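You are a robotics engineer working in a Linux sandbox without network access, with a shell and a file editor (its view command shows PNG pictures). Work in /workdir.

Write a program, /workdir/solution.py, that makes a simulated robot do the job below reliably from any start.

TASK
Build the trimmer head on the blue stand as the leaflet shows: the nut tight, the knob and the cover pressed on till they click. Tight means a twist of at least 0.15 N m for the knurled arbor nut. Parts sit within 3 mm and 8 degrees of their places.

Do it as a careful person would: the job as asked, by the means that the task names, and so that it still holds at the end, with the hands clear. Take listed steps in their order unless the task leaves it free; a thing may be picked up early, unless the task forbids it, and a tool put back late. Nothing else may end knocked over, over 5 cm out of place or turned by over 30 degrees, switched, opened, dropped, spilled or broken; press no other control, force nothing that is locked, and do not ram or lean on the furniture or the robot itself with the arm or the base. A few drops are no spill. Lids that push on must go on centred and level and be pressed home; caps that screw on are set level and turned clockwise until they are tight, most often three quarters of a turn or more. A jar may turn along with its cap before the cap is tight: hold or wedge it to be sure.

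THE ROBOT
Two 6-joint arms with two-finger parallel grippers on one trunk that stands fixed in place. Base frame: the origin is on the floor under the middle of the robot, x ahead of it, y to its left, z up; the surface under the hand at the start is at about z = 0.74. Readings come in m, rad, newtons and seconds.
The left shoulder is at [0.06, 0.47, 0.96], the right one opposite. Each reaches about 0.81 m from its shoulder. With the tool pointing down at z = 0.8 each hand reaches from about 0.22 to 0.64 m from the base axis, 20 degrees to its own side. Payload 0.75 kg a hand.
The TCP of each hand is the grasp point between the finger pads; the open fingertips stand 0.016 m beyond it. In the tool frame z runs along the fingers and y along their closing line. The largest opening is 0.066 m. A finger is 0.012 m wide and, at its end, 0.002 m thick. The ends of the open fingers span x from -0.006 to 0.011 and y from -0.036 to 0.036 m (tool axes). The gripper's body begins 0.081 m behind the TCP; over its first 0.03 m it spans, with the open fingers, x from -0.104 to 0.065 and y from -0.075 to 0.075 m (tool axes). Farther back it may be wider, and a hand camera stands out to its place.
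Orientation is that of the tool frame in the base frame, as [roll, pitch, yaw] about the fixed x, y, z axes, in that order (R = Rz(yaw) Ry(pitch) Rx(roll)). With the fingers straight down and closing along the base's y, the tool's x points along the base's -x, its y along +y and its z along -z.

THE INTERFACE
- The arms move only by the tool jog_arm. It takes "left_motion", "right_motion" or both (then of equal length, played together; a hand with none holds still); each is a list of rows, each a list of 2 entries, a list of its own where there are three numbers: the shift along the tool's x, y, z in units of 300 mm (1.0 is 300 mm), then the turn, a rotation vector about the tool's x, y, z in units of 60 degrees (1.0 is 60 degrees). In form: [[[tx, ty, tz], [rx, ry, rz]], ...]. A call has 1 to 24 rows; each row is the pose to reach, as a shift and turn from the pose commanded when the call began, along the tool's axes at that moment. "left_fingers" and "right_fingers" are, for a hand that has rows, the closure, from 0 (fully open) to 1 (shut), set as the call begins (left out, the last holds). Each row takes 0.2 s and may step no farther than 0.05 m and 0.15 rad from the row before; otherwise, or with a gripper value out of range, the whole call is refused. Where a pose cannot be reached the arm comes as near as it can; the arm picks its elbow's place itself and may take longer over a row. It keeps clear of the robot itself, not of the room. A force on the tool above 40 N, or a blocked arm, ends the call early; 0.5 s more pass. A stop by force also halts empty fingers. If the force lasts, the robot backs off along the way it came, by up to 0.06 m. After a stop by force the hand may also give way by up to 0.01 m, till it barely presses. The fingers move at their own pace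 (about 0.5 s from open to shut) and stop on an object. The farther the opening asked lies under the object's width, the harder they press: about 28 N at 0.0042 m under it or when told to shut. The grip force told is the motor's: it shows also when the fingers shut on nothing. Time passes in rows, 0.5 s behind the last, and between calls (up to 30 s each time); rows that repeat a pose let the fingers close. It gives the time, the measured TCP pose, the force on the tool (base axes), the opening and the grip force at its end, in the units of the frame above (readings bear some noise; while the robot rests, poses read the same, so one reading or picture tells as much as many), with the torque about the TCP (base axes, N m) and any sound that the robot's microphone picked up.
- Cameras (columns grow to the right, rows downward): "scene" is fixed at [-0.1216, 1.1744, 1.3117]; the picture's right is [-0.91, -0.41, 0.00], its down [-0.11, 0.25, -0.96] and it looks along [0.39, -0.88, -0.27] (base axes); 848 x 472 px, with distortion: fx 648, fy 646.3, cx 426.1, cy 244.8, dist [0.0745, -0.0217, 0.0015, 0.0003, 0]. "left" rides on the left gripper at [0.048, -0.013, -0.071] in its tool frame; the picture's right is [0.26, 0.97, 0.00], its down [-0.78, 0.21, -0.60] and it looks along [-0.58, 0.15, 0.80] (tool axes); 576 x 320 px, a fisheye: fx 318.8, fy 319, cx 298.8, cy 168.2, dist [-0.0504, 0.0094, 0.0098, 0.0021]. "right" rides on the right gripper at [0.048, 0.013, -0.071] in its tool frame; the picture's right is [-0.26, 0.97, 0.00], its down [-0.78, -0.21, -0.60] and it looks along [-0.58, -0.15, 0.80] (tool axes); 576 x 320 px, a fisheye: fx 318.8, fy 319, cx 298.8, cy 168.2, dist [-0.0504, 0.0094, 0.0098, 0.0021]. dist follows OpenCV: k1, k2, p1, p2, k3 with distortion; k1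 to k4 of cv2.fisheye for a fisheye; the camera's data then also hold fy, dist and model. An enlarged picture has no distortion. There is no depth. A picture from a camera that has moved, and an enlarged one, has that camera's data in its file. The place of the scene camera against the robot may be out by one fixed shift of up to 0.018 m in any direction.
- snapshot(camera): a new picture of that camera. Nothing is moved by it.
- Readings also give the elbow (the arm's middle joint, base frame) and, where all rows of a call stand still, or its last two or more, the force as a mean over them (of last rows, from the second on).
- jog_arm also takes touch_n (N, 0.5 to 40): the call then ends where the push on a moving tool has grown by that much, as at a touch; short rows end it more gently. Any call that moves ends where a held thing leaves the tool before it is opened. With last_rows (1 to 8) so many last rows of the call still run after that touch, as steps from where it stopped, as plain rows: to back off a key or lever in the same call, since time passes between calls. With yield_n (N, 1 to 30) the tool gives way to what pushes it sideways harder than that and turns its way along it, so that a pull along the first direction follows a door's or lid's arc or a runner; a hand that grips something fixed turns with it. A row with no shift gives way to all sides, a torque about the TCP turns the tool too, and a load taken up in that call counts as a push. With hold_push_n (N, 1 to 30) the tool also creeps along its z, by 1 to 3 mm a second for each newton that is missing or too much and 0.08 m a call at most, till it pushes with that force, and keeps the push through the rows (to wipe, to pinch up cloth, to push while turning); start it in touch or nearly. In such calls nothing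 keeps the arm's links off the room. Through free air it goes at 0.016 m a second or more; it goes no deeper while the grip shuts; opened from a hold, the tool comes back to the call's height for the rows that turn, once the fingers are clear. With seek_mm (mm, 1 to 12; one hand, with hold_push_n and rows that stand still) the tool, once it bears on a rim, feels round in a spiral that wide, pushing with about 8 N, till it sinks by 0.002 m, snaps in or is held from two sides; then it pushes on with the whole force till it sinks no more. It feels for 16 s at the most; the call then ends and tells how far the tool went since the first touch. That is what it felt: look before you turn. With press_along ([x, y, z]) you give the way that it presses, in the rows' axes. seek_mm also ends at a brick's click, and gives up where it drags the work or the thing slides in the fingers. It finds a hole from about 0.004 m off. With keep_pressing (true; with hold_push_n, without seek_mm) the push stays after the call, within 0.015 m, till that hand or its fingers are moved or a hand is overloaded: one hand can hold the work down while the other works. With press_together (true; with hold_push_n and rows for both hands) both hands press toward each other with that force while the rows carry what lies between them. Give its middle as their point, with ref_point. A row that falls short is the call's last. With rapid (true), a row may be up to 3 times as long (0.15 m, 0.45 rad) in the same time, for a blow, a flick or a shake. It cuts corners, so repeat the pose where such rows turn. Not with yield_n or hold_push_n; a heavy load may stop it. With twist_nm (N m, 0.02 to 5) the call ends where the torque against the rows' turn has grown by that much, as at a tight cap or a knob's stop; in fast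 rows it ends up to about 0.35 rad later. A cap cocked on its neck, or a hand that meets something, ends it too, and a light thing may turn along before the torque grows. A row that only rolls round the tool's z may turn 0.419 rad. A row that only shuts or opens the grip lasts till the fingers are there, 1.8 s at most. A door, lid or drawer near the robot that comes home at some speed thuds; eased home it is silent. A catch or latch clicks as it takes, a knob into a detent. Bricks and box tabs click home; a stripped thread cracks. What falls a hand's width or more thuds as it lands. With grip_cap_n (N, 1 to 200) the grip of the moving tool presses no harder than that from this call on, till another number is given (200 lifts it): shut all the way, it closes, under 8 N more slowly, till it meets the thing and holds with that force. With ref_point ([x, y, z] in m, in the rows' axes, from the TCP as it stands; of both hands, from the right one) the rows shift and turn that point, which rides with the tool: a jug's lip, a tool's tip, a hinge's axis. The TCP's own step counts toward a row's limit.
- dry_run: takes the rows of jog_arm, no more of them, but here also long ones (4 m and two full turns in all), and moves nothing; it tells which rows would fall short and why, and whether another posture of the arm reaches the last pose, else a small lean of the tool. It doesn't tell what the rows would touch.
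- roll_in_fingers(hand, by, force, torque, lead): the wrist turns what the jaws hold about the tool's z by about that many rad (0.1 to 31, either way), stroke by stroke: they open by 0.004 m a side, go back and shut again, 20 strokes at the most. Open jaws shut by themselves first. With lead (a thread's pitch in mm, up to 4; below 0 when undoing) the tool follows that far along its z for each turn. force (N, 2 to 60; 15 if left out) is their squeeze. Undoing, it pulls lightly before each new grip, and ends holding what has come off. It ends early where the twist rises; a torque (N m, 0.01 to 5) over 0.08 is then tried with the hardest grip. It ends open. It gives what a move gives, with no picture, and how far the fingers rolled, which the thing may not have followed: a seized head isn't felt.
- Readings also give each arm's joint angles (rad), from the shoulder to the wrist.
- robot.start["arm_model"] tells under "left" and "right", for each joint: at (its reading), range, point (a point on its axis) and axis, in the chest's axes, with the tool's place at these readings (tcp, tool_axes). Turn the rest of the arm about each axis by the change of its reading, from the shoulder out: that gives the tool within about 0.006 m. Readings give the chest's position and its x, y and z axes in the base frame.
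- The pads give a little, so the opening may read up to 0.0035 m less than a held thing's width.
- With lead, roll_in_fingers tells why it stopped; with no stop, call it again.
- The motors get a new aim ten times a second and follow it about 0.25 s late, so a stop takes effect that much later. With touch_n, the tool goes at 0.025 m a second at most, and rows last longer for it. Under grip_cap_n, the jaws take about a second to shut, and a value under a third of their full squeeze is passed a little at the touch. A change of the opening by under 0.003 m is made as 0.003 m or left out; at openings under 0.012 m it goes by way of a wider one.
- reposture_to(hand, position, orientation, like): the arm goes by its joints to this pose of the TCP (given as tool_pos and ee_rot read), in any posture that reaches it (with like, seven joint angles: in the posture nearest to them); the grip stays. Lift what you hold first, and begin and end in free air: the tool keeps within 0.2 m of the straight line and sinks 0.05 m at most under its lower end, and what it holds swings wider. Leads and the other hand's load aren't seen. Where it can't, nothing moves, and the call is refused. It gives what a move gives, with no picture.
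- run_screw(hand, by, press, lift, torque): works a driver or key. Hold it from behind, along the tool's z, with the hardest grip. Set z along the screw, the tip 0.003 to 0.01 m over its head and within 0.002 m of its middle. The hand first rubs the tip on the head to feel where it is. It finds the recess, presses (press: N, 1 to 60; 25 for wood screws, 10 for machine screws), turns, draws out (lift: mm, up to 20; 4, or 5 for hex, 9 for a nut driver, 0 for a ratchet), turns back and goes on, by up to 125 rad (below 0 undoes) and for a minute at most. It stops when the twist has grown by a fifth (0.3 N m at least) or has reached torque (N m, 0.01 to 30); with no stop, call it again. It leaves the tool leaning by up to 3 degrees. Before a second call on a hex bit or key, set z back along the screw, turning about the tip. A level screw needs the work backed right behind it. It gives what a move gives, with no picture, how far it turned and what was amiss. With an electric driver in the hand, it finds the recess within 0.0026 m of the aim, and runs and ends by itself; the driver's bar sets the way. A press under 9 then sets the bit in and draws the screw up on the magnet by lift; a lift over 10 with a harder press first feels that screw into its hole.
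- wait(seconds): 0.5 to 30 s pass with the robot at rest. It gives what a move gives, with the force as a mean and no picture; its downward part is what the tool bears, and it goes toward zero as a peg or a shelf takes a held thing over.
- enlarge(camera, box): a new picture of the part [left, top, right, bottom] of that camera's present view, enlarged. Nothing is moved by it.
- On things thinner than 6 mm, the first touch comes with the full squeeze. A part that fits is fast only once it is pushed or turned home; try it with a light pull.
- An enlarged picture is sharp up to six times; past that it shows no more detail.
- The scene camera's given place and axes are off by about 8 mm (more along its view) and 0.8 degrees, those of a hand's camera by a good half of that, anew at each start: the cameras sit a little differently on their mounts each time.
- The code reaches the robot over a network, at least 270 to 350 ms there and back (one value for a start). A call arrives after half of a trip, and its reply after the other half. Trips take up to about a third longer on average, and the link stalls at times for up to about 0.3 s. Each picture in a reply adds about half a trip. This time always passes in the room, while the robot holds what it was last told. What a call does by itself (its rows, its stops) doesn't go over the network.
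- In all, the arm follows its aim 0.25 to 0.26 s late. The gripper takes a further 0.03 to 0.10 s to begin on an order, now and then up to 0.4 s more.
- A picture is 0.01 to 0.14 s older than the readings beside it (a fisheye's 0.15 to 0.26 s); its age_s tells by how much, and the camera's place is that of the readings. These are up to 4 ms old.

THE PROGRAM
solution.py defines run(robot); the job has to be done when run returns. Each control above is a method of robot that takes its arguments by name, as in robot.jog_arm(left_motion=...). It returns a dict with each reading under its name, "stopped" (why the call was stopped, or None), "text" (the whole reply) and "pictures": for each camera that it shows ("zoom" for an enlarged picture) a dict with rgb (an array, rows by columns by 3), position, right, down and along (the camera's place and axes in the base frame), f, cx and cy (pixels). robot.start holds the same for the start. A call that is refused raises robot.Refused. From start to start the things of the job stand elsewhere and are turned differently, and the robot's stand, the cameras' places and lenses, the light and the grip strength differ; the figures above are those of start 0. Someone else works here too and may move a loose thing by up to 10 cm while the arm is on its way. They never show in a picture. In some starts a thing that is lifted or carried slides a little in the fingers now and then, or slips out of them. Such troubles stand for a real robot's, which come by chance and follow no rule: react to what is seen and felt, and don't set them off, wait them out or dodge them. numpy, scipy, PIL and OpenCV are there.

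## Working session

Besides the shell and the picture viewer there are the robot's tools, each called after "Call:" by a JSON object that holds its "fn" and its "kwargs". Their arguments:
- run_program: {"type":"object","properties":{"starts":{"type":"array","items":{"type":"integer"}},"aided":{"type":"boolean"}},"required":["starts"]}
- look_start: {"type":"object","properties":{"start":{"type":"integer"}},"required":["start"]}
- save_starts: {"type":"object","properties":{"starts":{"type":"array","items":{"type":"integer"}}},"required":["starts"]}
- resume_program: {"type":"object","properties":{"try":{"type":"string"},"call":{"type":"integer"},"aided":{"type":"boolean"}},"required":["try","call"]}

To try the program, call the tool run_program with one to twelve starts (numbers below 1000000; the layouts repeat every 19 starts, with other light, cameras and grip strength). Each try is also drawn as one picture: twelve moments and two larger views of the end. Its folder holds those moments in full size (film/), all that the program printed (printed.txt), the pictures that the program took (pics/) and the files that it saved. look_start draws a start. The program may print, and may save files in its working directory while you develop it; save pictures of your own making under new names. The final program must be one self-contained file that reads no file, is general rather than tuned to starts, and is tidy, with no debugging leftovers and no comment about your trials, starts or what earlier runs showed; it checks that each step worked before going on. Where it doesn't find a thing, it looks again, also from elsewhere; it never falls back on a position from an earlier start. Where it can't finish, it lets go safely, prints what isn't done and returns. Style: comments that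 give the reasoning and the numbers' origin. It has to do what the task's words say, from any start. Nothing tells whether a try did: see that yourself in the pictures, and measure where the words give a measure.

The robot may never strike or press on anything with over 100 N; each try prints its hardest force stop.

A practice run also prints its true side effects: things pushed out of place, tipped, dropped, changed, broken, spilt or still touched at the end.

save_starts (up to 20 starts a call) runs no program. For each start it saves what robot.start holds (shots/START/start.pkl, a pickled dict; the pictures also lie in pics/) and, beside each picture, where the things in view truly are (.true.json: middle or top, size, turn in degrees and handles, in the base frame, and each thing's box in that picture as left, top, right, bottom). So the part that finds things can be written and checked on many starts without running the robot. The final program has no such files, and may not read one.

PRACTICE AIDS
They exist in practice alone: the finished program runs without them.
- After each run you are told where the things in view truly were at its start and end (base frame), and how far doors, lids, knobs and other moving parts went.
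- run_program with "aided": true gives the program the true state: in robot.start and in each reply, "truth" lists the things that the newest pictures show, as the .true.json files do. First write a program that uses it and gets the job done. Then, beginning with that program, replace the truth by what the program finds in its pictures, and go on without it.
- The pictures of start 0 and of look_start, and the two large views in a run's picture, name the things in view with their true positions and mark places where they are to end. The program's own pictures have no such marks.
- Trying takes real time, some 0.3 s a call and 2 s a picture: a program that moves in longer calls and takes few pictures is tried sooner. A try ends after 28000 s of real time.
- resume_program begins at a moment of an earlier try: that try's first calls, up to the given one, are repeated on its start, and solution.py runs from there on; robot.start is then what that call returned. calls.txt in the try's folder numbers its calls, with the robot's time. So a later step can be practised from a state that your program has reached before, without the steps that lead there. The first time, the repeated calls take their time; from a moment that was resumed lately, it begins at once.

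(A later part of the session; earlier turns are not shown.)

Call:
{"fn": "run_program", "kwargs": {"starts": [1912,1913,1914,1915,1916,1917,1918,2090,2092,2099,2102,2104]}}

```text
start 1912: the program ran to its end; ended at 1500 s after 629 calls; force stops 0; side effects: none; picture: runs/046_start1912/film.png
truly, at the start (base frame, m): arbor stand middle [0.477, -0.2, 0.766], turned -31.0 degrees; head housing middle [0.541, 0.044, 0.77], turned 108.0 degrees; line eyelet middle [0.563, -0.094, 0.749], turned -110.0 degrees; line eyelet middle [0.379, -0.044, 0.759], turned 114.0 degrees; clamp washer middle [0.439, 0.113, 0.758], turned -104.0 degrees; bump spring middle [0.261, -0.465, 0.763], turned -97.0 degrees; wound line spool middle [0.419, -0.321, 0.774], turned -16.0 degrees; knurled arbor nut middle [0.452, -0.081, 0.748], turned -68.0 degrees; bump knob middle [0.3, -0.42, 0.76], turned -104.0 degrees; head cover middle [0.406, -0.53, 0.758], turned 158.0 degrees; housing board middle [0.48, 0.04, 0.748], turned -104.0 degrees; spool board middle [0.365, -0.405, 0.744], turned -104.0 degrees; trimmer head leaflet middle [0.731, -0.181, 0.873], turned -92.0 degrees
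truly, at the end (base frame, m): arbor stand middle [0.477, -0.2, 0.766], turned -31.0 degrees; head housing middle [0.478, -0.2, 0.791], turned -32.0 degrees; line eyelet middle [0.439, -0.176, 0.793], turned 148.0 degrees; line eyelet middle [0.517, -0.224, 0.793], turned 148.0 degrees; clamp washer middle [0.478, -0.2, 0.776], turned -168.0 degrees; bump spring middle [0.478, -0.199, 0.792], turned -45.0 degrees; wound line spool middle [0.479, -0.199, 0.807], turned -3.0 degrees; knurled arbor nut middle [0.477, -0.2, 0.786], turned -118.0 degrees; bump knob middle [0.479, -0.199, 0.835], turned -36.0 degrees; head cover middle [0.478, -0.2, 0.817], turned 77.0 degrees; spool board middle [0.365, -0.405, 0.744], turned -104.0 degrees

start 1913: the program ran to its end; ended at 1376 s after 595 calls; force stops 0; side effects: none; picture: runs/046_start1913/film.png
truly, at the start (base frame, m): arbor stand middle [0.468, 0.041, 0.766], turned -99.0 degrees; head housing middle [0.528, 0.201, 0.768], turned 45.0 degrees; line eyelet middle [0.45, 0.39, 0.75], turned -93.0 degrees; line eyelet middle [0.362, 0.194, 0.759], turned 174.0 degrees; clamp washer middle [0.374, 0.32, 0.758], turned -93.0 degrees; bump spring middle [0.425, -0.134, 0.763], turned 89.0 degrees; wound line spool middle [0.509, -0.1, 0.774], turned 9.0 degrees; knurled arbor nut middle [0.43, 0.213, 0.757], turned 152.0 degrees; bump knob middle [0.329, -0.229, 0.758], turned 42.0 degrees; head cover middle [0.485, -0.231, 0.761], turned -174.0 degrees; spool board middle [0.426, -0.189, 0.744], turned -91.0 degrees; housing board middle [0.429, 0.257, 0.748], turned -93.0 degrees; trimmer head leaflet middle [0.728, 0.038, 0.873], turned -97.0 degrees
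truly, at the end (base frame, m): arbor stand middle [0.466, 0.04, 0.766], turned -102.0 degrees; head housing middle [0.467, 0.039, 0.791], turned 78.0 degrees; line eyelet middle [0.476, 0.083, 0.793], turned 78.0 degrees; line eyelet middle [0.457, -0.005, 0.793], turned -102.0 degrees; clamp washer middle [0.467, 0.039, 0.776], turned -151.0 degrees; bump spring middle [0.465, 0.039, 0.792], turned 89.0 degrees; wound line spool middle [0.465, 0.04, 0.807], turned 29.0 degrees; knurled arbor nut middle [0.466, 0.04, 0.786], turned 126.0 degrees; bump knob middle [0.465, 0.04, 0.835], turned -72.0 degrees; head cover middle [0.467, 0.039, 0.817], turned -102.0 degrees; housing board middle [0.429, 0.257, 0.748], turned -93.0 degrees; spool board middle [0.426, -0.189, 0.744], turned -91.0 degrees

start 1914: the program ran to its end; ended at 1367 s after 580 calls; force stops 0; side effects: none; picture: runs/046_start1914/film.png
truly, at the start (base frame, m): arbor stand middle [0.536, 0.023, 0.766], turned 45.0 degrees; head housing middle [0.735, 0.169, 0.769], turned -177.0 degrees; line eyelet middle [0.606, 0.265, 0.759], turned -142.0 degrees; line eyelet middle [0.595, 0.183, 0.759], turned 119.0 degrees; clamp washer middle [0.63, 0.295, 0.758], turned -122.0 degrees; bump spring middle [0.427, -0.088, 0.763], turned -154.0 degrees; wound line spool middle [0.509, -0.121, 0.774], turned -35.0 degrees; knurled arbor nut middle [0.551, 0.192, 0.757], turned -21.0 degrees; bump knob middle [0.297, -0.215, 0.76], turned 168.0 degrees; head cover middle [0.416, -0.264, 0.761], turned 139.0 degrees; spool board middle [0.425, -0.175, 0.744], turned -121.0 degrees; housing board middle [0.648, 0.213, 0.748], turned -122.0 degrees
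truly, at the end (base frame, m): arbor stand middle [0.539, 0.025, 0.766], turned 55.0 degrees; head housing middle [0.539, 0.025, 0.791], turned -124.0 degrees; line eyelet middle [0.564, 0.063, 0.793], turned -124.0 degrees; line eyelet middle [0.513, -0.012, 0.793], turned 56.0 degrees; clamp washer middle [0.539, 0.024, 0.776], turned -150.0 degrees; bump spring middle [0.537, 0.026, 0.792], turned -111.0 degrees; wound line spool middle [0.537, 0.027, 0.807], turned 64.0 degrees; knurled arbor nut middle [0.539, 0.025, 0.786], turned -30.0 degrees; bump knob middle [0.537, 0.027, 0.835], turned 78.0 degrees; head cover middle [0.539, 0.025, 0.817], turned -72.0 degrees; green work t-shirt middle [0.523, -0.564, 0.8], its own corners (two of the hem, then the upper outer ends) [[0.595, -0.51, 0.747], [0.56, -0.535, 0.746], [0.523, -0.477, 0.763], [0.54, -0.481, 0.746]], the middle of its top edge [0.506, -0.576, 0.841], 10% lying open; small laundry basket middle [0.516, -0.568, 0.785], turned -121.0 degrees; spool board middle [0.425, -0.175, 0.744], turned -121.0 degrees

start 1915: the program ran to its end; ended at 1094 s after 494 calls; force stops 0; side effects: none; picture: runs/046_start1915/film.png
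truly, at the start (base frame, m): arbor stand middle [0.344, 0.032, 0.766], turned -180.0 degrees; head housing middle [0.466, 0.337, 0.77], turned 32.0 degrees; line eyelet middle [0.479, 0.2, 0.759], turned -170.0 degrees; line eyelet middle [0.366, 0.178, 0.75], turned -73.0 degrees; clamp washer middle [0.343, 0.358, 0.758], turned -90.0 degrees; bump spring middle [0.314, -0.071, 0.763], turned -177.0 degrees; wound line spool middle [0.484, -0.083, 0.774], turned 59.0 degrees; knurled arbor nut middle [0.331, 0.135, 0.748], turned 81.0 degrees; bump knob middle [0.311, -0.263, 0.76], turned -92.0 degrees; head cover middle [0.431, -0.215, 0.761], turned -90.0 degrees; housing board middle [0.401, 0.298, 0.748], turned -90.0 degrees; spool board middle [0.397, -0.162, 0.744], turned -90.0 degrees; trimmer head leaflet middle [0.702, 0.078, 0.873], turned -82.0 degrees
truly, at the end (base frame, m): arbor stand middle [0.344, 0.032, 0.766], turned -180.0 degrees; head housing middle [0.345, 0.032, 0.791], turned -1.0 degrees; line eyelet middle [0.39, 0.032, 0.793], turned 179.0 degrees; line eyelet middle [0.3, 0.033, 0.793], turned 179.0 degrees; clamp washer middle [0.344, 0.033, 0.776], turned -133.0 degrees; bump spring middle [0.344, 0.033, 0.792], turned -164.0 degrees; wound line spool middle [0.344, 0.032, 0.807], turned 82.0 degrees; knurled arbor nut middle [0.344, 0.032, 0.786], turned 67.0 degrees; bump knob middle [0.344, 0.032, 0.835], turned -137.0 degrees; head cover middle [0.345, 0.032, 0.817], turned -101.0 degrees; housing board middle [0.4, 0.296, 0.748], turned -90.0 degrees; spool board middle [0.397, -0.162, 0.744], turned -90.0 degrees; green work t-shirt middle [0.679, -0.448, 0.8], its own corners (two of the hem, then the upper outer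 ends) [[0.714, -0.364, 0.747], [0.696, -0.404, 0.746], [0.635, -0.373, 0.763], [0.651, -0.367, 0.746]], the middle of its top edge [0.671, -0.466, 0.841], 10% lying open

start 1916: the program ran to its end; ended at 1283 s after 563 calls; force stops 0; side effects: none; picture: runs/046_start1916/film.png
truly, at the start (base frame, m): arbor stand middle [0.449, -0.105, 0.766], turned 89.0 degrees; head housing middle [0.484, 0.133, 0.77], turned -124.0 degrees; line eyelet middle [0.382, 0.145, 0.759], turned -163.0 degrees; line eyelet middle [0.387, 0.057, 0.759], turned 157.0 degrees; clamp washer middle [0.401, 0.214, 0.758], turned -102.0 degrees; bump spring middle [0.303, -0.37, 0.763], turned -109.0 degrees; wound line spool middle [0.463, -0.252, 0.774], turned -107.0 degrees; knurled arbor nut middle [0.326, -0.045, 0.748], turned 152.0 degrees; bump knob middle [0.319, -0.221, 0.76], turned -79.0 degrees; head cover middle [0.436, -0.365, 0.761], turned -93.0 degrees; housing board middle [0.445, 0.143, 0.748], turned -102.0 degrees; spool board middle [0.383, -0.303, 0.744], turned -103.0 degrees; trimmer head leaflet middle [0.691, -0.029, 0.873], turned -98.0 degrees
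truly, at the end (base frame, m): arbor stand middle [0.449, -0.105, 0.766], turned 89.0 degrees; head housing middle [0.449, -0.105, 0.791], turned -92.0 degrees; line eyelet middle [0.448, -0.15, 0.793], turned 88.0 degrees; line eyelet middle [0.451, -0.06, 0.793], turned 88.0 degrees; clamp washer middle [0.448, -0.106, 0.776], turned -149.0 degrees; bump spring middle [0.45, -0.104, 0.792], turned -104.0 degrees; wound line spool middle [0.45, -0.105, 0.807], turned -135.0 degrees; knurled arbor nut middle [0.449, -0.105, 0.786], turned 114.0 degrees; bump knob middle [0.45, -0.105, 0.835], turned -86.0 degrees; head cover middle [0.449, -0.105, 0.817], turned -117.0 degrees; spool board middle [0.383, -0.303, 0.744], turned -103.0 degrees; green work t-shirt middle [0.574, -0.642, 0.8], its own corners (two of the hem, then the upper outer ends) [[0.624, -0.566, 0.747], [0.599, -0.602, 0.746], [0.545, -0.56, 0.763], [0.562, -0.557, 0.746]], the middle of its top edge [0.562, -0.658, 0.841], 10% lying open; small laundry basket middle [0.568, -0.648, 0.785], turned -102.0 degrees

start 1917: the program ran to its end; ended at 1422 s after 591 calls; force stops 0; side effects: none; picture: runs/046_start1917/film.png
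truly, at the start (base frame, m): arbor stand middle [0.453, -0.088, 0.766], turned 131.0 degrees; head housing middle [0.493, 0.127, 0.769], turned -14.0 degrees; line eyelet middle [0.323, 0.169, 0.759], turned 76.0 degrees; line eyelet middle [0.314, -0.009, 0.75], turned -101.0 degrees; clamp washer middle [0.342, 0.209, 0.758], turned -94.0 degrees; bump spring middle [0.252, -0.364, 0.754], turned 74.0 degrees; wound line spool middle [0.433, -0.264, 0.774], turned -176.0 degrees; knurled arbor nut middle [0.399, 0.077, 0.757], turned 79.0 degrees; bump knob middle [0.318, -0.193, 0.758], turned -15.0 degrees; head cover middle [0.274, -0.295, 0.76], turned 177.0 degrees; spool board middle [0.368, -0.313, 0.744], turned -94.0 degrees; housing board middle [0.396, 0.146, 0.748], turned -94.0 degrees; trimmer head leaflet middle [0.675, -0.082, 0.873], turned -95.0 degrees
truly, at the end (base frame, m): arbor stand middle [0.451, -0.089, 0.766], turned 131.0 degrees; head housing middle [0.451, -0.089, 0.791], turned -49.0 degrees; line eyelet middle [0.481, -0.123, 0.793], turned 131.0 degrees; line eyelet middle [0.421, -0.054, 0.793], turned -50.0 degrees; clamp washer middle [0.45, -0.089, 0.776], turned -142.0 degrees; wound line spool middle [0.451, -0.088, 0.807], turned -168.0 degrees; knurled arbor nut middle [0.451, -0.089, 0.786], turned 56.0 degrees; bump knob middle [0.451, -0.088, 0.835], turned -68.0 degrees; head cover middle [0.451, -0.089, 0.817], turned 50.0 degrees; spool board middle [0.368, -0.313, 0.744], turned -94.0 degrees; green work t-shirt middle [0.634, -0.613, 0.8], its own corners (two of the hem, then the upper outer ends) [[0.673, -0.531, 0.747], [0.653, -0.571, 0.746], [0.594, -0.536, 0.763], [0.611, -0.531, 0.746]], the middle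 of its top edge [0.625, -0.632, 0.841], 10% lying open; housing board middle [0.395, 0.145, 0.748], turned -94.0 degrees; small laundry basket middle [0.629, -0.62, 0.785], turned -94.0 degrees

start 1918: the program ran to its end; ended at 1114 s after 492 calls; force stops 0; side effects: none; picture: runs/046_start1918/film.png
truly, at the start (base frame, m): arbor stand middle [0.386, -0.009, 0.766], turned 12.0 degrees; head housing middle [0.463, 0.305, 0.77], turned -178.0 degrees; line eyelet middle [0.469, 0.193, 0.759], turned 48.0 degrees; line eyelet middle [0.394, 0.125, 0.75], turned -139.0 degrees; clamp washer middle [0.315, 0.297, 0.758], turned -77.0 degrees; bump spring middle [0.496, -0.201, 0.763], turned 139.0 degrees; wound line spool middle [0.534, -0.09, 0.774], turned 180.0 degrees; knurled arbor nut middle [0.337, 0.154, 0.757], turned -36.0 degrees; bump knob middle [0.412, -0.224, 0.76], turned 168.0 degrees; head cover middle [0.555, -0.294, 0.761], turned 127.0 degrees; spool board middle [0.484, -0.198, 0.744], turned -77.0 degrees; housing board middle [0.384, 0.251, 0.748], turned -77.0 degrees; trimmer head leaflet middle [0.699, 0.051, 0.873], turned -75.0 degrees
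truly, at the end (base frame, m): arbor stand middle [0.386, -0.009, 0.766], turned 12.0 degrees; head housing middle [0.386, -0.009, 0.791], turned 12.0 degrees; line eyelet middle [0.431, 0.0, 0.793], turned 11.0 degrees; line eyelet middle [0.342, -0.019, 0.793], turned -169.0 degrees; clamp washer middle [0.386, -0.009, 0.776], turned 169.0 degrees; bump spring middle [0.386, -0.008, 0.792], turned 166.0 degrees; wound line spool middle [0.386, -0.009, 0.807], turned -163.0 degrees; knurled arbor nut middle [0.386, -0.009, 0.786], turned -78.0 degrees; bump knob middle [0.386, -0.009, 0.835], turned 137.0 degrees; head cover middle [0.386, -0.009, 0.817], turned 176.0 degrees; housing board middle [0.384, 0.251, 0.748], turned -77.0 degrees; grey work shorts middle [0.593, 0.594, 0.78], its own corners (two of the hem, then the upper outer ends) [[0.566, 0.533, 0.747], [0.673, 0.518, 0.746], [0.632, 0.702, 0.747], [0.524, 0.607, 0.746]], the middle of its top edge [0.491, 0.663, 0.746], 20% lying open; small laundry basket middle [0.595, 0.595, 0.785], turned -77.0 degrees; spool board middle [0.484, -0.198, 0.744], turned -77.0 degrees

start 2090: the program ran to its end; ended at 1372 s after 611 calls; force stops 0; side effects: none; picture: runs/046_start2090/film.png
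truly, at the start (base frame, m): arbor stand middle [0.446, 0.034, 0.766], turned -2.0 degrees; head housing middle [0.525, 0.275, 0.77], turned -133.0 degrees; line eyelet middle [0.324, 0.24, 0.745], turned 158.0 degrees; line eyelet middle [0.327, 0.016, 0.75], turned -173.0 degrees; clamp washer middle [0.43, 0.35, 0.758], turned -114.0 degrees; bump spring middle [0.346, -0.144, 0.763], turned 82.0 degrees; wound line spool middle [0.445, -0.171, 0.774], turned 46.0 degrees; knurled arbor nut middle [0.449, 0.172, 0.757], turned -102.0 degrees; bump knob middle [0.287, -0.103, 0.757], turned -65.0 degrees; head cover middle [0.413, -0.292, 0.761], turned -100.0 degrees; housing board middle [0.458, 0.272, 0.748], turned -114.0 degrees; spool board middle [0.376, -0.194, 0.744], turned -97.0 degrees; trimmer head leaflet middle [0.694, -0.037, 0.873], turned -93.0 degrees; grey work shorts middle [0.737, 0.519, 0.78], its own corners (two of the hem, then the upper outer ends) [[0.691, 0.471, 0.747], [0.787, 0.42, 0.746], [0.811, 0.607, 0.747], [0.677, 0.554, 0.746]], the middle of its top edge [0.665, 0.618, 0.746], 20% lying open
truly, at the end (base frame, m): arbor stand middle [0.445, 0.035, 0.766], turned 1.0 degrees; head housing middle [0.446, 0.035, 0.791], turned -179.0 degrees; line eyelet middle [0.4, 0.035, 0.793], turned -179.0 degrees; line eyelet middle [0.491, 0.037, 0.793], turned -179.0 degrees; clamp washer middle [0.445, 0.035, 0.776], turned -97.0 degrees; wound line spool middle [0.445, 0.035, 0.807], turned 15.0 degrees; knurled arbor nut middle [0.445, 0.035, 0.786], turned -123.0 degrees; bump knob middle [0.445, 0.035, 0.835], turned -174.0 degrees; head cover middle [0.446, 0.035, 0.817], turned 4.0 degrees; green work t-shirt middle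 [0.611, -0.506, 0.8], its own corners (two of the hem, then the upper outer ends) [[0.656, -0.427, 0.747], [0.634, -0.465, 0.746], [0.577, -0.426, 0.763], [0.594, -0.423, 0.746]], the middle of its top edge [0.601, -0.524, 0.841], 10% lying open; housing board middle [0.458, 0.272, 0.748], turned -114.0 degrees; small laundry basket middle [0.606, -0.512, 0.785], turned -97.0 degrees; spool board middle [0.376, -0.194, 0.744], turned -97.0 degrees

start 2092: the program ran to its end; ended at 1303 s after 580 calls; force stops 0; side effects: none; picture: runs/046_start2092/film.png
truly, at the start (base frame, m): arbor stand middle [0.417, -0.171, 0.766], turned -162.0 degrees; head housing middle [0.562, 0.063, 0.77], turned 157.0 degrees; line eyelet middle [0.398, 0.085, 0.75], turned -60.0 degrees; line eyelet middle [0.416, -0.014, 0.759], turned -121.0 degrees; clamp washer middle [0.473, 0.131, 0.758], turned -120.0 degrees; bump spring middle [0.266, -0.328, 0.763], turned 82.0 degrees; wound line spool middle [0.366, -0.342, 0.774], turned -85.0 degrees; knurled arbor nut middle [0.394, 0.035, 0.757], turned 112.0 degrees; bump knob middle [0.304, -0.258, 0.76], turned -134.0 degrees; head cover middle [0.26, -0.467, 0.759], turned 79.0 degrees; trimmer head leaflet middle [0.612, -0.287, 0.873], turned -118.0 degrees; spool board middle [0.259, -0.347, 0.744], turned -120.0 degrees; housing board middle [0.492, 0.05, 0.748], turned -120.0 degrees
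truly, at the end (base frame, m): arbor stand middle [0.417, -0.171, 0.766], turned -162.0 degrees; head housing middle [0.417, -0.171, 0.791], turned 18.0 degrees; line eyelet middle [0.46, -0.157, 0.793], turned 18.0 degrees; line eyelet middle [0.374, -0.185, 0.793], turned -162.0 degrees; clamp washer middle [0.416, -0.171, 0.776], turned -158.0 degrees; bump spring middle [0.417, -0.171, 0.792], turned 96.0 degrees; wound line spool middle [0.416, -0.171, 0.807], turned -88.0 degrees; knurled arbor nut middle [0.417, -0.171, 0.786], turned 129.0 degrees; bump knob middle [0.416, -0.171, 0.835], turned -134.0 degrees; head cover middle [0.417, -0.171, 0.817], turned 55.0 degrees; spool board middle [0.259, -0.347, 0.744], turned -120.0 degrees; green work t-shirt middle [0.361, -0.735, 0.8], its own corners (two of the hem, then the upper outer ends) [[0.433, -0.679, 0.747], [0.398, -0.705, 0.746], [0.36, -0.648, 0.763], [0.378, -0.651, 0.746]], the middle of its top edge [0.345, -0.747, 0.841], 10% lying open; small laundry basket middle [0.354, -0.738, 0.785], turned -120.0 degrees; trimmer head leaflet middle [0.612, -0.287, 0.873], turned -118.0 degrees

start 2099: the program ran to its end; ended at 1497 s after 614 calls; force stops 0; side effects: none; picture: runs/046_start2099/film.png
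truly, at the start (base frame, m): arbor stand middle [0.348, -0.153, 0.766], turned -34.0 degrees; head housing middle [0.537, 0.127, 0.77], turned -103.0 degrees; line eyelet middle [0.534, -0.049, 0.745], turned 70.0 degrees; line eyelet middle [0.357, -0.027, 0.75], turned 76.0 degrees; clamp washer middle [0.407, 0.143, 0.758], turned -104.0 degrees; bump spring middle [0.264, -0.401, 0.763], turned 37.0 degrees; wound line spool middle [0.388, -0.314, 0.774], turned -87.0 degrees; knurled arbor nut middle [0.432, 0.052, 0.757], turned 75.0 degrees; bump knob middle [0.25, -0.459, 0.76], turned -126.0 degrees; head cover middle [0.374, -0.438, 0.761], turned -104.0 degrees; spool board middle [0.353, -0.379, 0.744], turned -104.0 degrees; housing board middle [0.448, 0.071, 0.748], turned -104.0 degrees; trimmer head leaflet middle [0.648, -0.248, 0.873], turned -99.0 degrees
truly, at the end (base frame, m): arbor stand middle [0.347, -0.152, 0.766], turned -34.0 degrees; head housing middle [0.347, -0.152, 0.791], turned 146.0 degrees; line eyelet middle [0.31, -0.127, 0.793], turned -34.0 degrees; line eyelet middle [0.385, -0.178, 0.793], turned 146.0 degrees; clamp washer middle [0.347, -0.152, 0.776], turned -109.0 degrees; bump spring middle [0.346, -0.153, 0.792], turned 69.0 degrees; wound line spool middle [0.346, -0.154, 0.807], turned -54.0 degrees; knurled arbor nut middle [0.347, -0.152, 0.786], turned -101.0 degrees; bump knob middle [0.346, -0.154, 0.835], turned -86.0 degrees; head cover middle [0.347, -0.152, 0.817], turned -34.0 degrees; spool board middle [0.353, -0.379, 0.744], turned -104.0 degrees; green work t-shirt middle [0.541, -0.72, 0.8], its own corners (two of the hem, then the upper outer ends) [[0.595, -0.646, 0.747], [0.568, -0.681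, 0.746], [0.516, -0.636, 0.763], [0.534, -0.634, 0.746]], the middle of its top edge [0.529, -0.736, 0.841], 10% lying open; small laundry basket middle [0.535, -0.725, 0.785], turned -104.0 degrees; trimmer head leaflet middle [0.648, -0.248, 0.873], turned -99.0 degrees

start 2102: the program ran to its end; ended at 1348 s after 578 calls; force stops 0; side effects: none; picture: runs/046_start2102/film.png
truly, at the start (base frame, m): arbor stand middle [0.477, -0.2, 0.766], turned -31.0 degrees; head housing middle [0.541, 0.044, 0.77], turned 108.0 degrees; line eyelet middle [0.563, -0.094, 0.749], turned -110.0 degrees; line eyelet middle [0.379, -0.044, 0.759], turned 114.0 degrees; clamp washer middle [0.439, 0.113, 0.758], turned -104.0 degrees; bump spring middle [0.261, -0.465, 0.763], turned -97.0 degrees; wound line spool middle [0.419, -0.321, 0.774], turned -16.0 degrees; knurled arbor nut middle [0.452, -0.081, 0.748], turned -68.0 degrees; bump knob middle [0.3, -0.42, 0.76], turned -104.0 degrees; head cover middle [0.406, -0.53, 0.758], turned 158.0 degrees; spool board middle [0.365, -0.405, 0.744], turned -104.0 degrees
truly, at the end (base frame, m): arbor stand middle [0.476, -0.201, 0.766], turned -30.0 degrees; head housing middle [0.476, -0.201, 0.791], turned 148.0 degrees; line eyelet middle [0.437, -0.177, 0.793], turned 148.0 degrees; line eyelet middle [0.515, -0.224, 0.793], turned 148.0 degrees; clamp washer middle [0.475, -0.201, 0.776], turned -166.0 degrees; bump spring middle [0.476, -0.201, 0.792], turned -71.0 degrees; wound line spool middle [0.475, -0.201, 0.807], turned -12.0 degrees; knurled arbor nut middle [0.476, -0.201, 0.786], turned -123.0 degrees; bump knob middle [0.475, -0.201, 0.835], turned -55.0 degrees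; head cover middle [0.476, -0.201, 0.817], turned 49.0 degrees; spool board middle [0.365, -0.405, 0.744], turned -104.0 degrees

start 2104: the program ran to its end; ended at 1475 s after 605 calls; force stops 0; side effects: none; picture: runs/046_start2104/film.png
truly, at the start (base frame, m): arbor stand middle [0.536, 0.023, 0.766], turned 45.0 degrees; head housing middle [0.735, 0.169, 0.769], turned -177.0 degrees; line eyelet middle [0.606, 0.265, 0.759], turned -142.0 degrees; line eyelet middle [0.595, 0.183, 0.759], turned 119.0 degrees; clamp washer middle [0.63, 0.295, 0.758], turned -122.0 degrees; bump spring middle [0.427, -0.088, 0.763], turned -154.0 degrees; wound line spool middle [0.509, -0.121, 0.774], turned -35.0 degrees; knurled arbor nut middle [0.551, 0.192, 0.757], turned -21.0 degrees; bump knob middle [0.297, -0.215, 0.76], turned 168.0 degrees; head cover middle [0.416, -0.264, 0.761], turned 139.0 degrees; spool board middle [0.425, -0.175, 0.744], turned -121.0 degrees
truly, at the end (base frame, m): arbor stand middle [0.536, 0.023, 0.766], turned 36.0 degrees; head housing middle [0.536, 0.023, 0.791], turned -142.0 degrees; line eyelet middle [0.571, 0.051, 0.793], turned -142.0 degrees; line eyelet middle [0.5, -0.004, 0.793], turned 38.0 degrees; clamp washer middle [0.536, 0.022, 0.776], turned -155.0 degrees; bump spring middle [0.535, 0.024, 0.792], turned -106.0 degrees; wound line spool middle [0.534, 0.024, 0.807], turned -41.0 degrees; knurled arbor nut middle [0.536, 0.023, 0.786], turned -47.0 degrees; bump knob middle [0.534, 0.024, 0.835], turned 64.0 degrees; head cover middle [0.536, 0.023, 0.817], turned -91.0 degrees; green work t-shirt middle [0.523, -0.564, 0.8], its own corners (two of the hem, then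 the upper outer ends) [[0.595, -0.51, 0.747], [0.56, -0.535, 0.746], [0.523, -0.477, 0.763], [0.54, -0.481, 0.746]], the middle of its top edge [0.506, -0.576, 0.841], 10% lying open; small laundry basket middle [0.516, -0.568, 0.785], turned -121.0 degrees; spool board middle [0.425, -0.175, 0.744], turned -121.0 degrees
```

```bash
cd /workdir && cmp solution.py keep/solution045.py && python3 -m py_compile solution.py && wc -l solution.py && ls runs | tail -26 && grep -nE "open\(|np\.load|pickle|truth|imwrite|imread" solution.py | head; for d in runs/045_* runs/046_*; do echo "$d: $(wc -c < $d/printed.txt)"; done
```

```text
2259 solution.py
044_start1717
044_start1722
045_start1900
045_start1901
045_start1902
045_start1903
045_start1904
045_start1905
045_start1906
045_start1907
045_start1908
045_start1909
045_start1910
045_start1911
046_start1912
046_start1913
046_start1914
046_start1915
046_start1916
046_start1917
046_start1918
046_start2090
046_start2092
046_start2099
046_start2102
046_start2104
runs/045_start1900: 0
runs/045_start1901: 0
runs/045_start1902: 0
runs/045_start1903: 0
runs/045_start1904: 0
runs/045_start1905: 0
runs/045_start1906: 0
runs/045_start1907: 0
runs/045_start1908: 0
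runs/045_start1909: 0
runs/045_start1910: 0
runs/045_start1911: 0
runs/046_start1912: 0
runs/046_start1913: 0
runs/046_start1914: 0
runs/046_start1915: 0
runs/046_start1916: 0
runs/046_start1917: 0
runs/046_start1918: 0
runs/046_start2090: 0
runs/046_start2092: 0
runs/046_start2099: 0
runs/046_start2102: 0
runs/046_start2104: 0
```

View /workdir/runs/046_start2104/film.png

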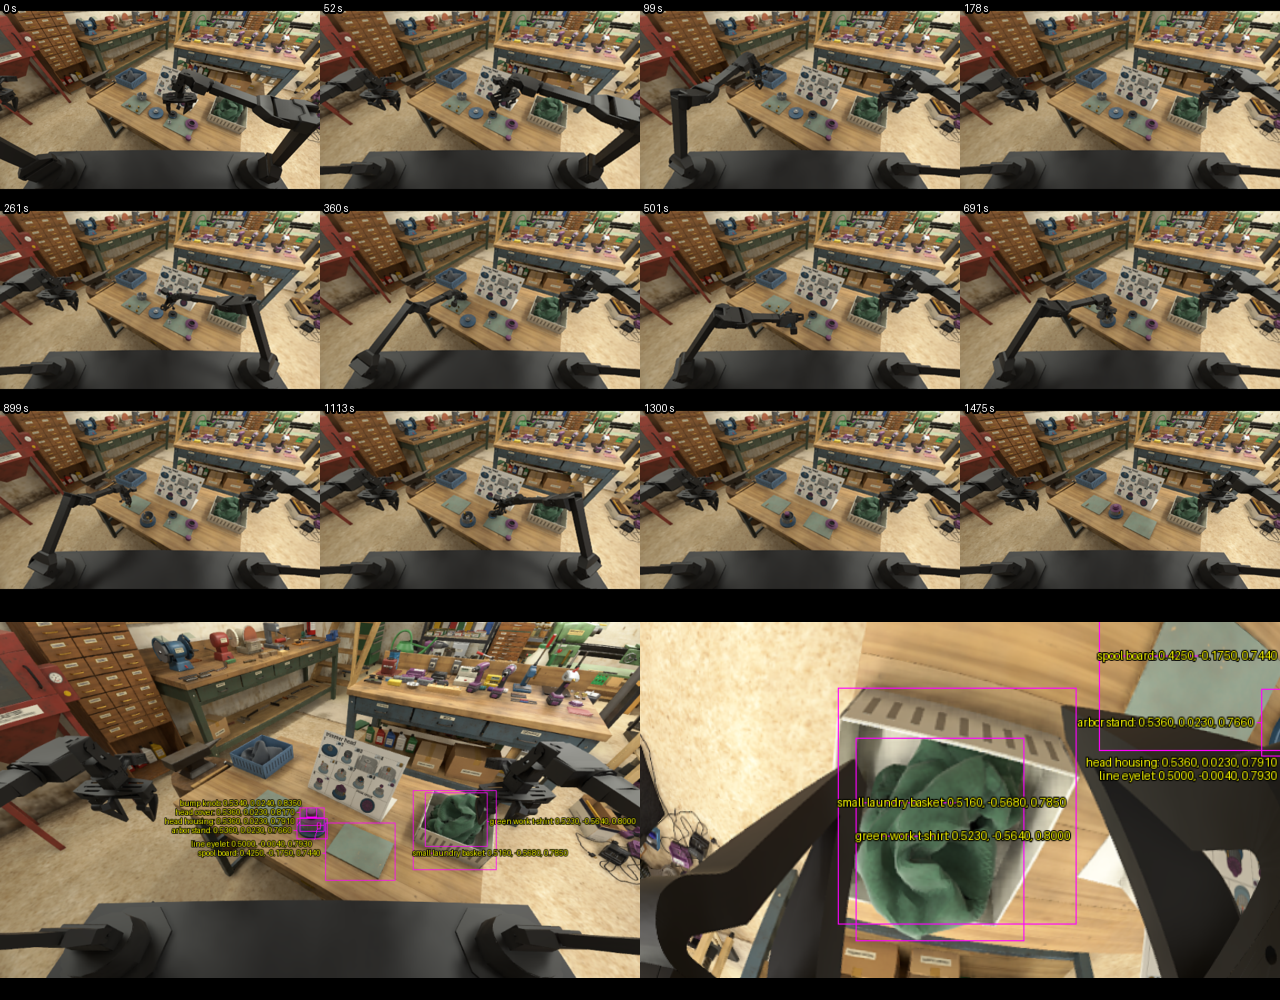

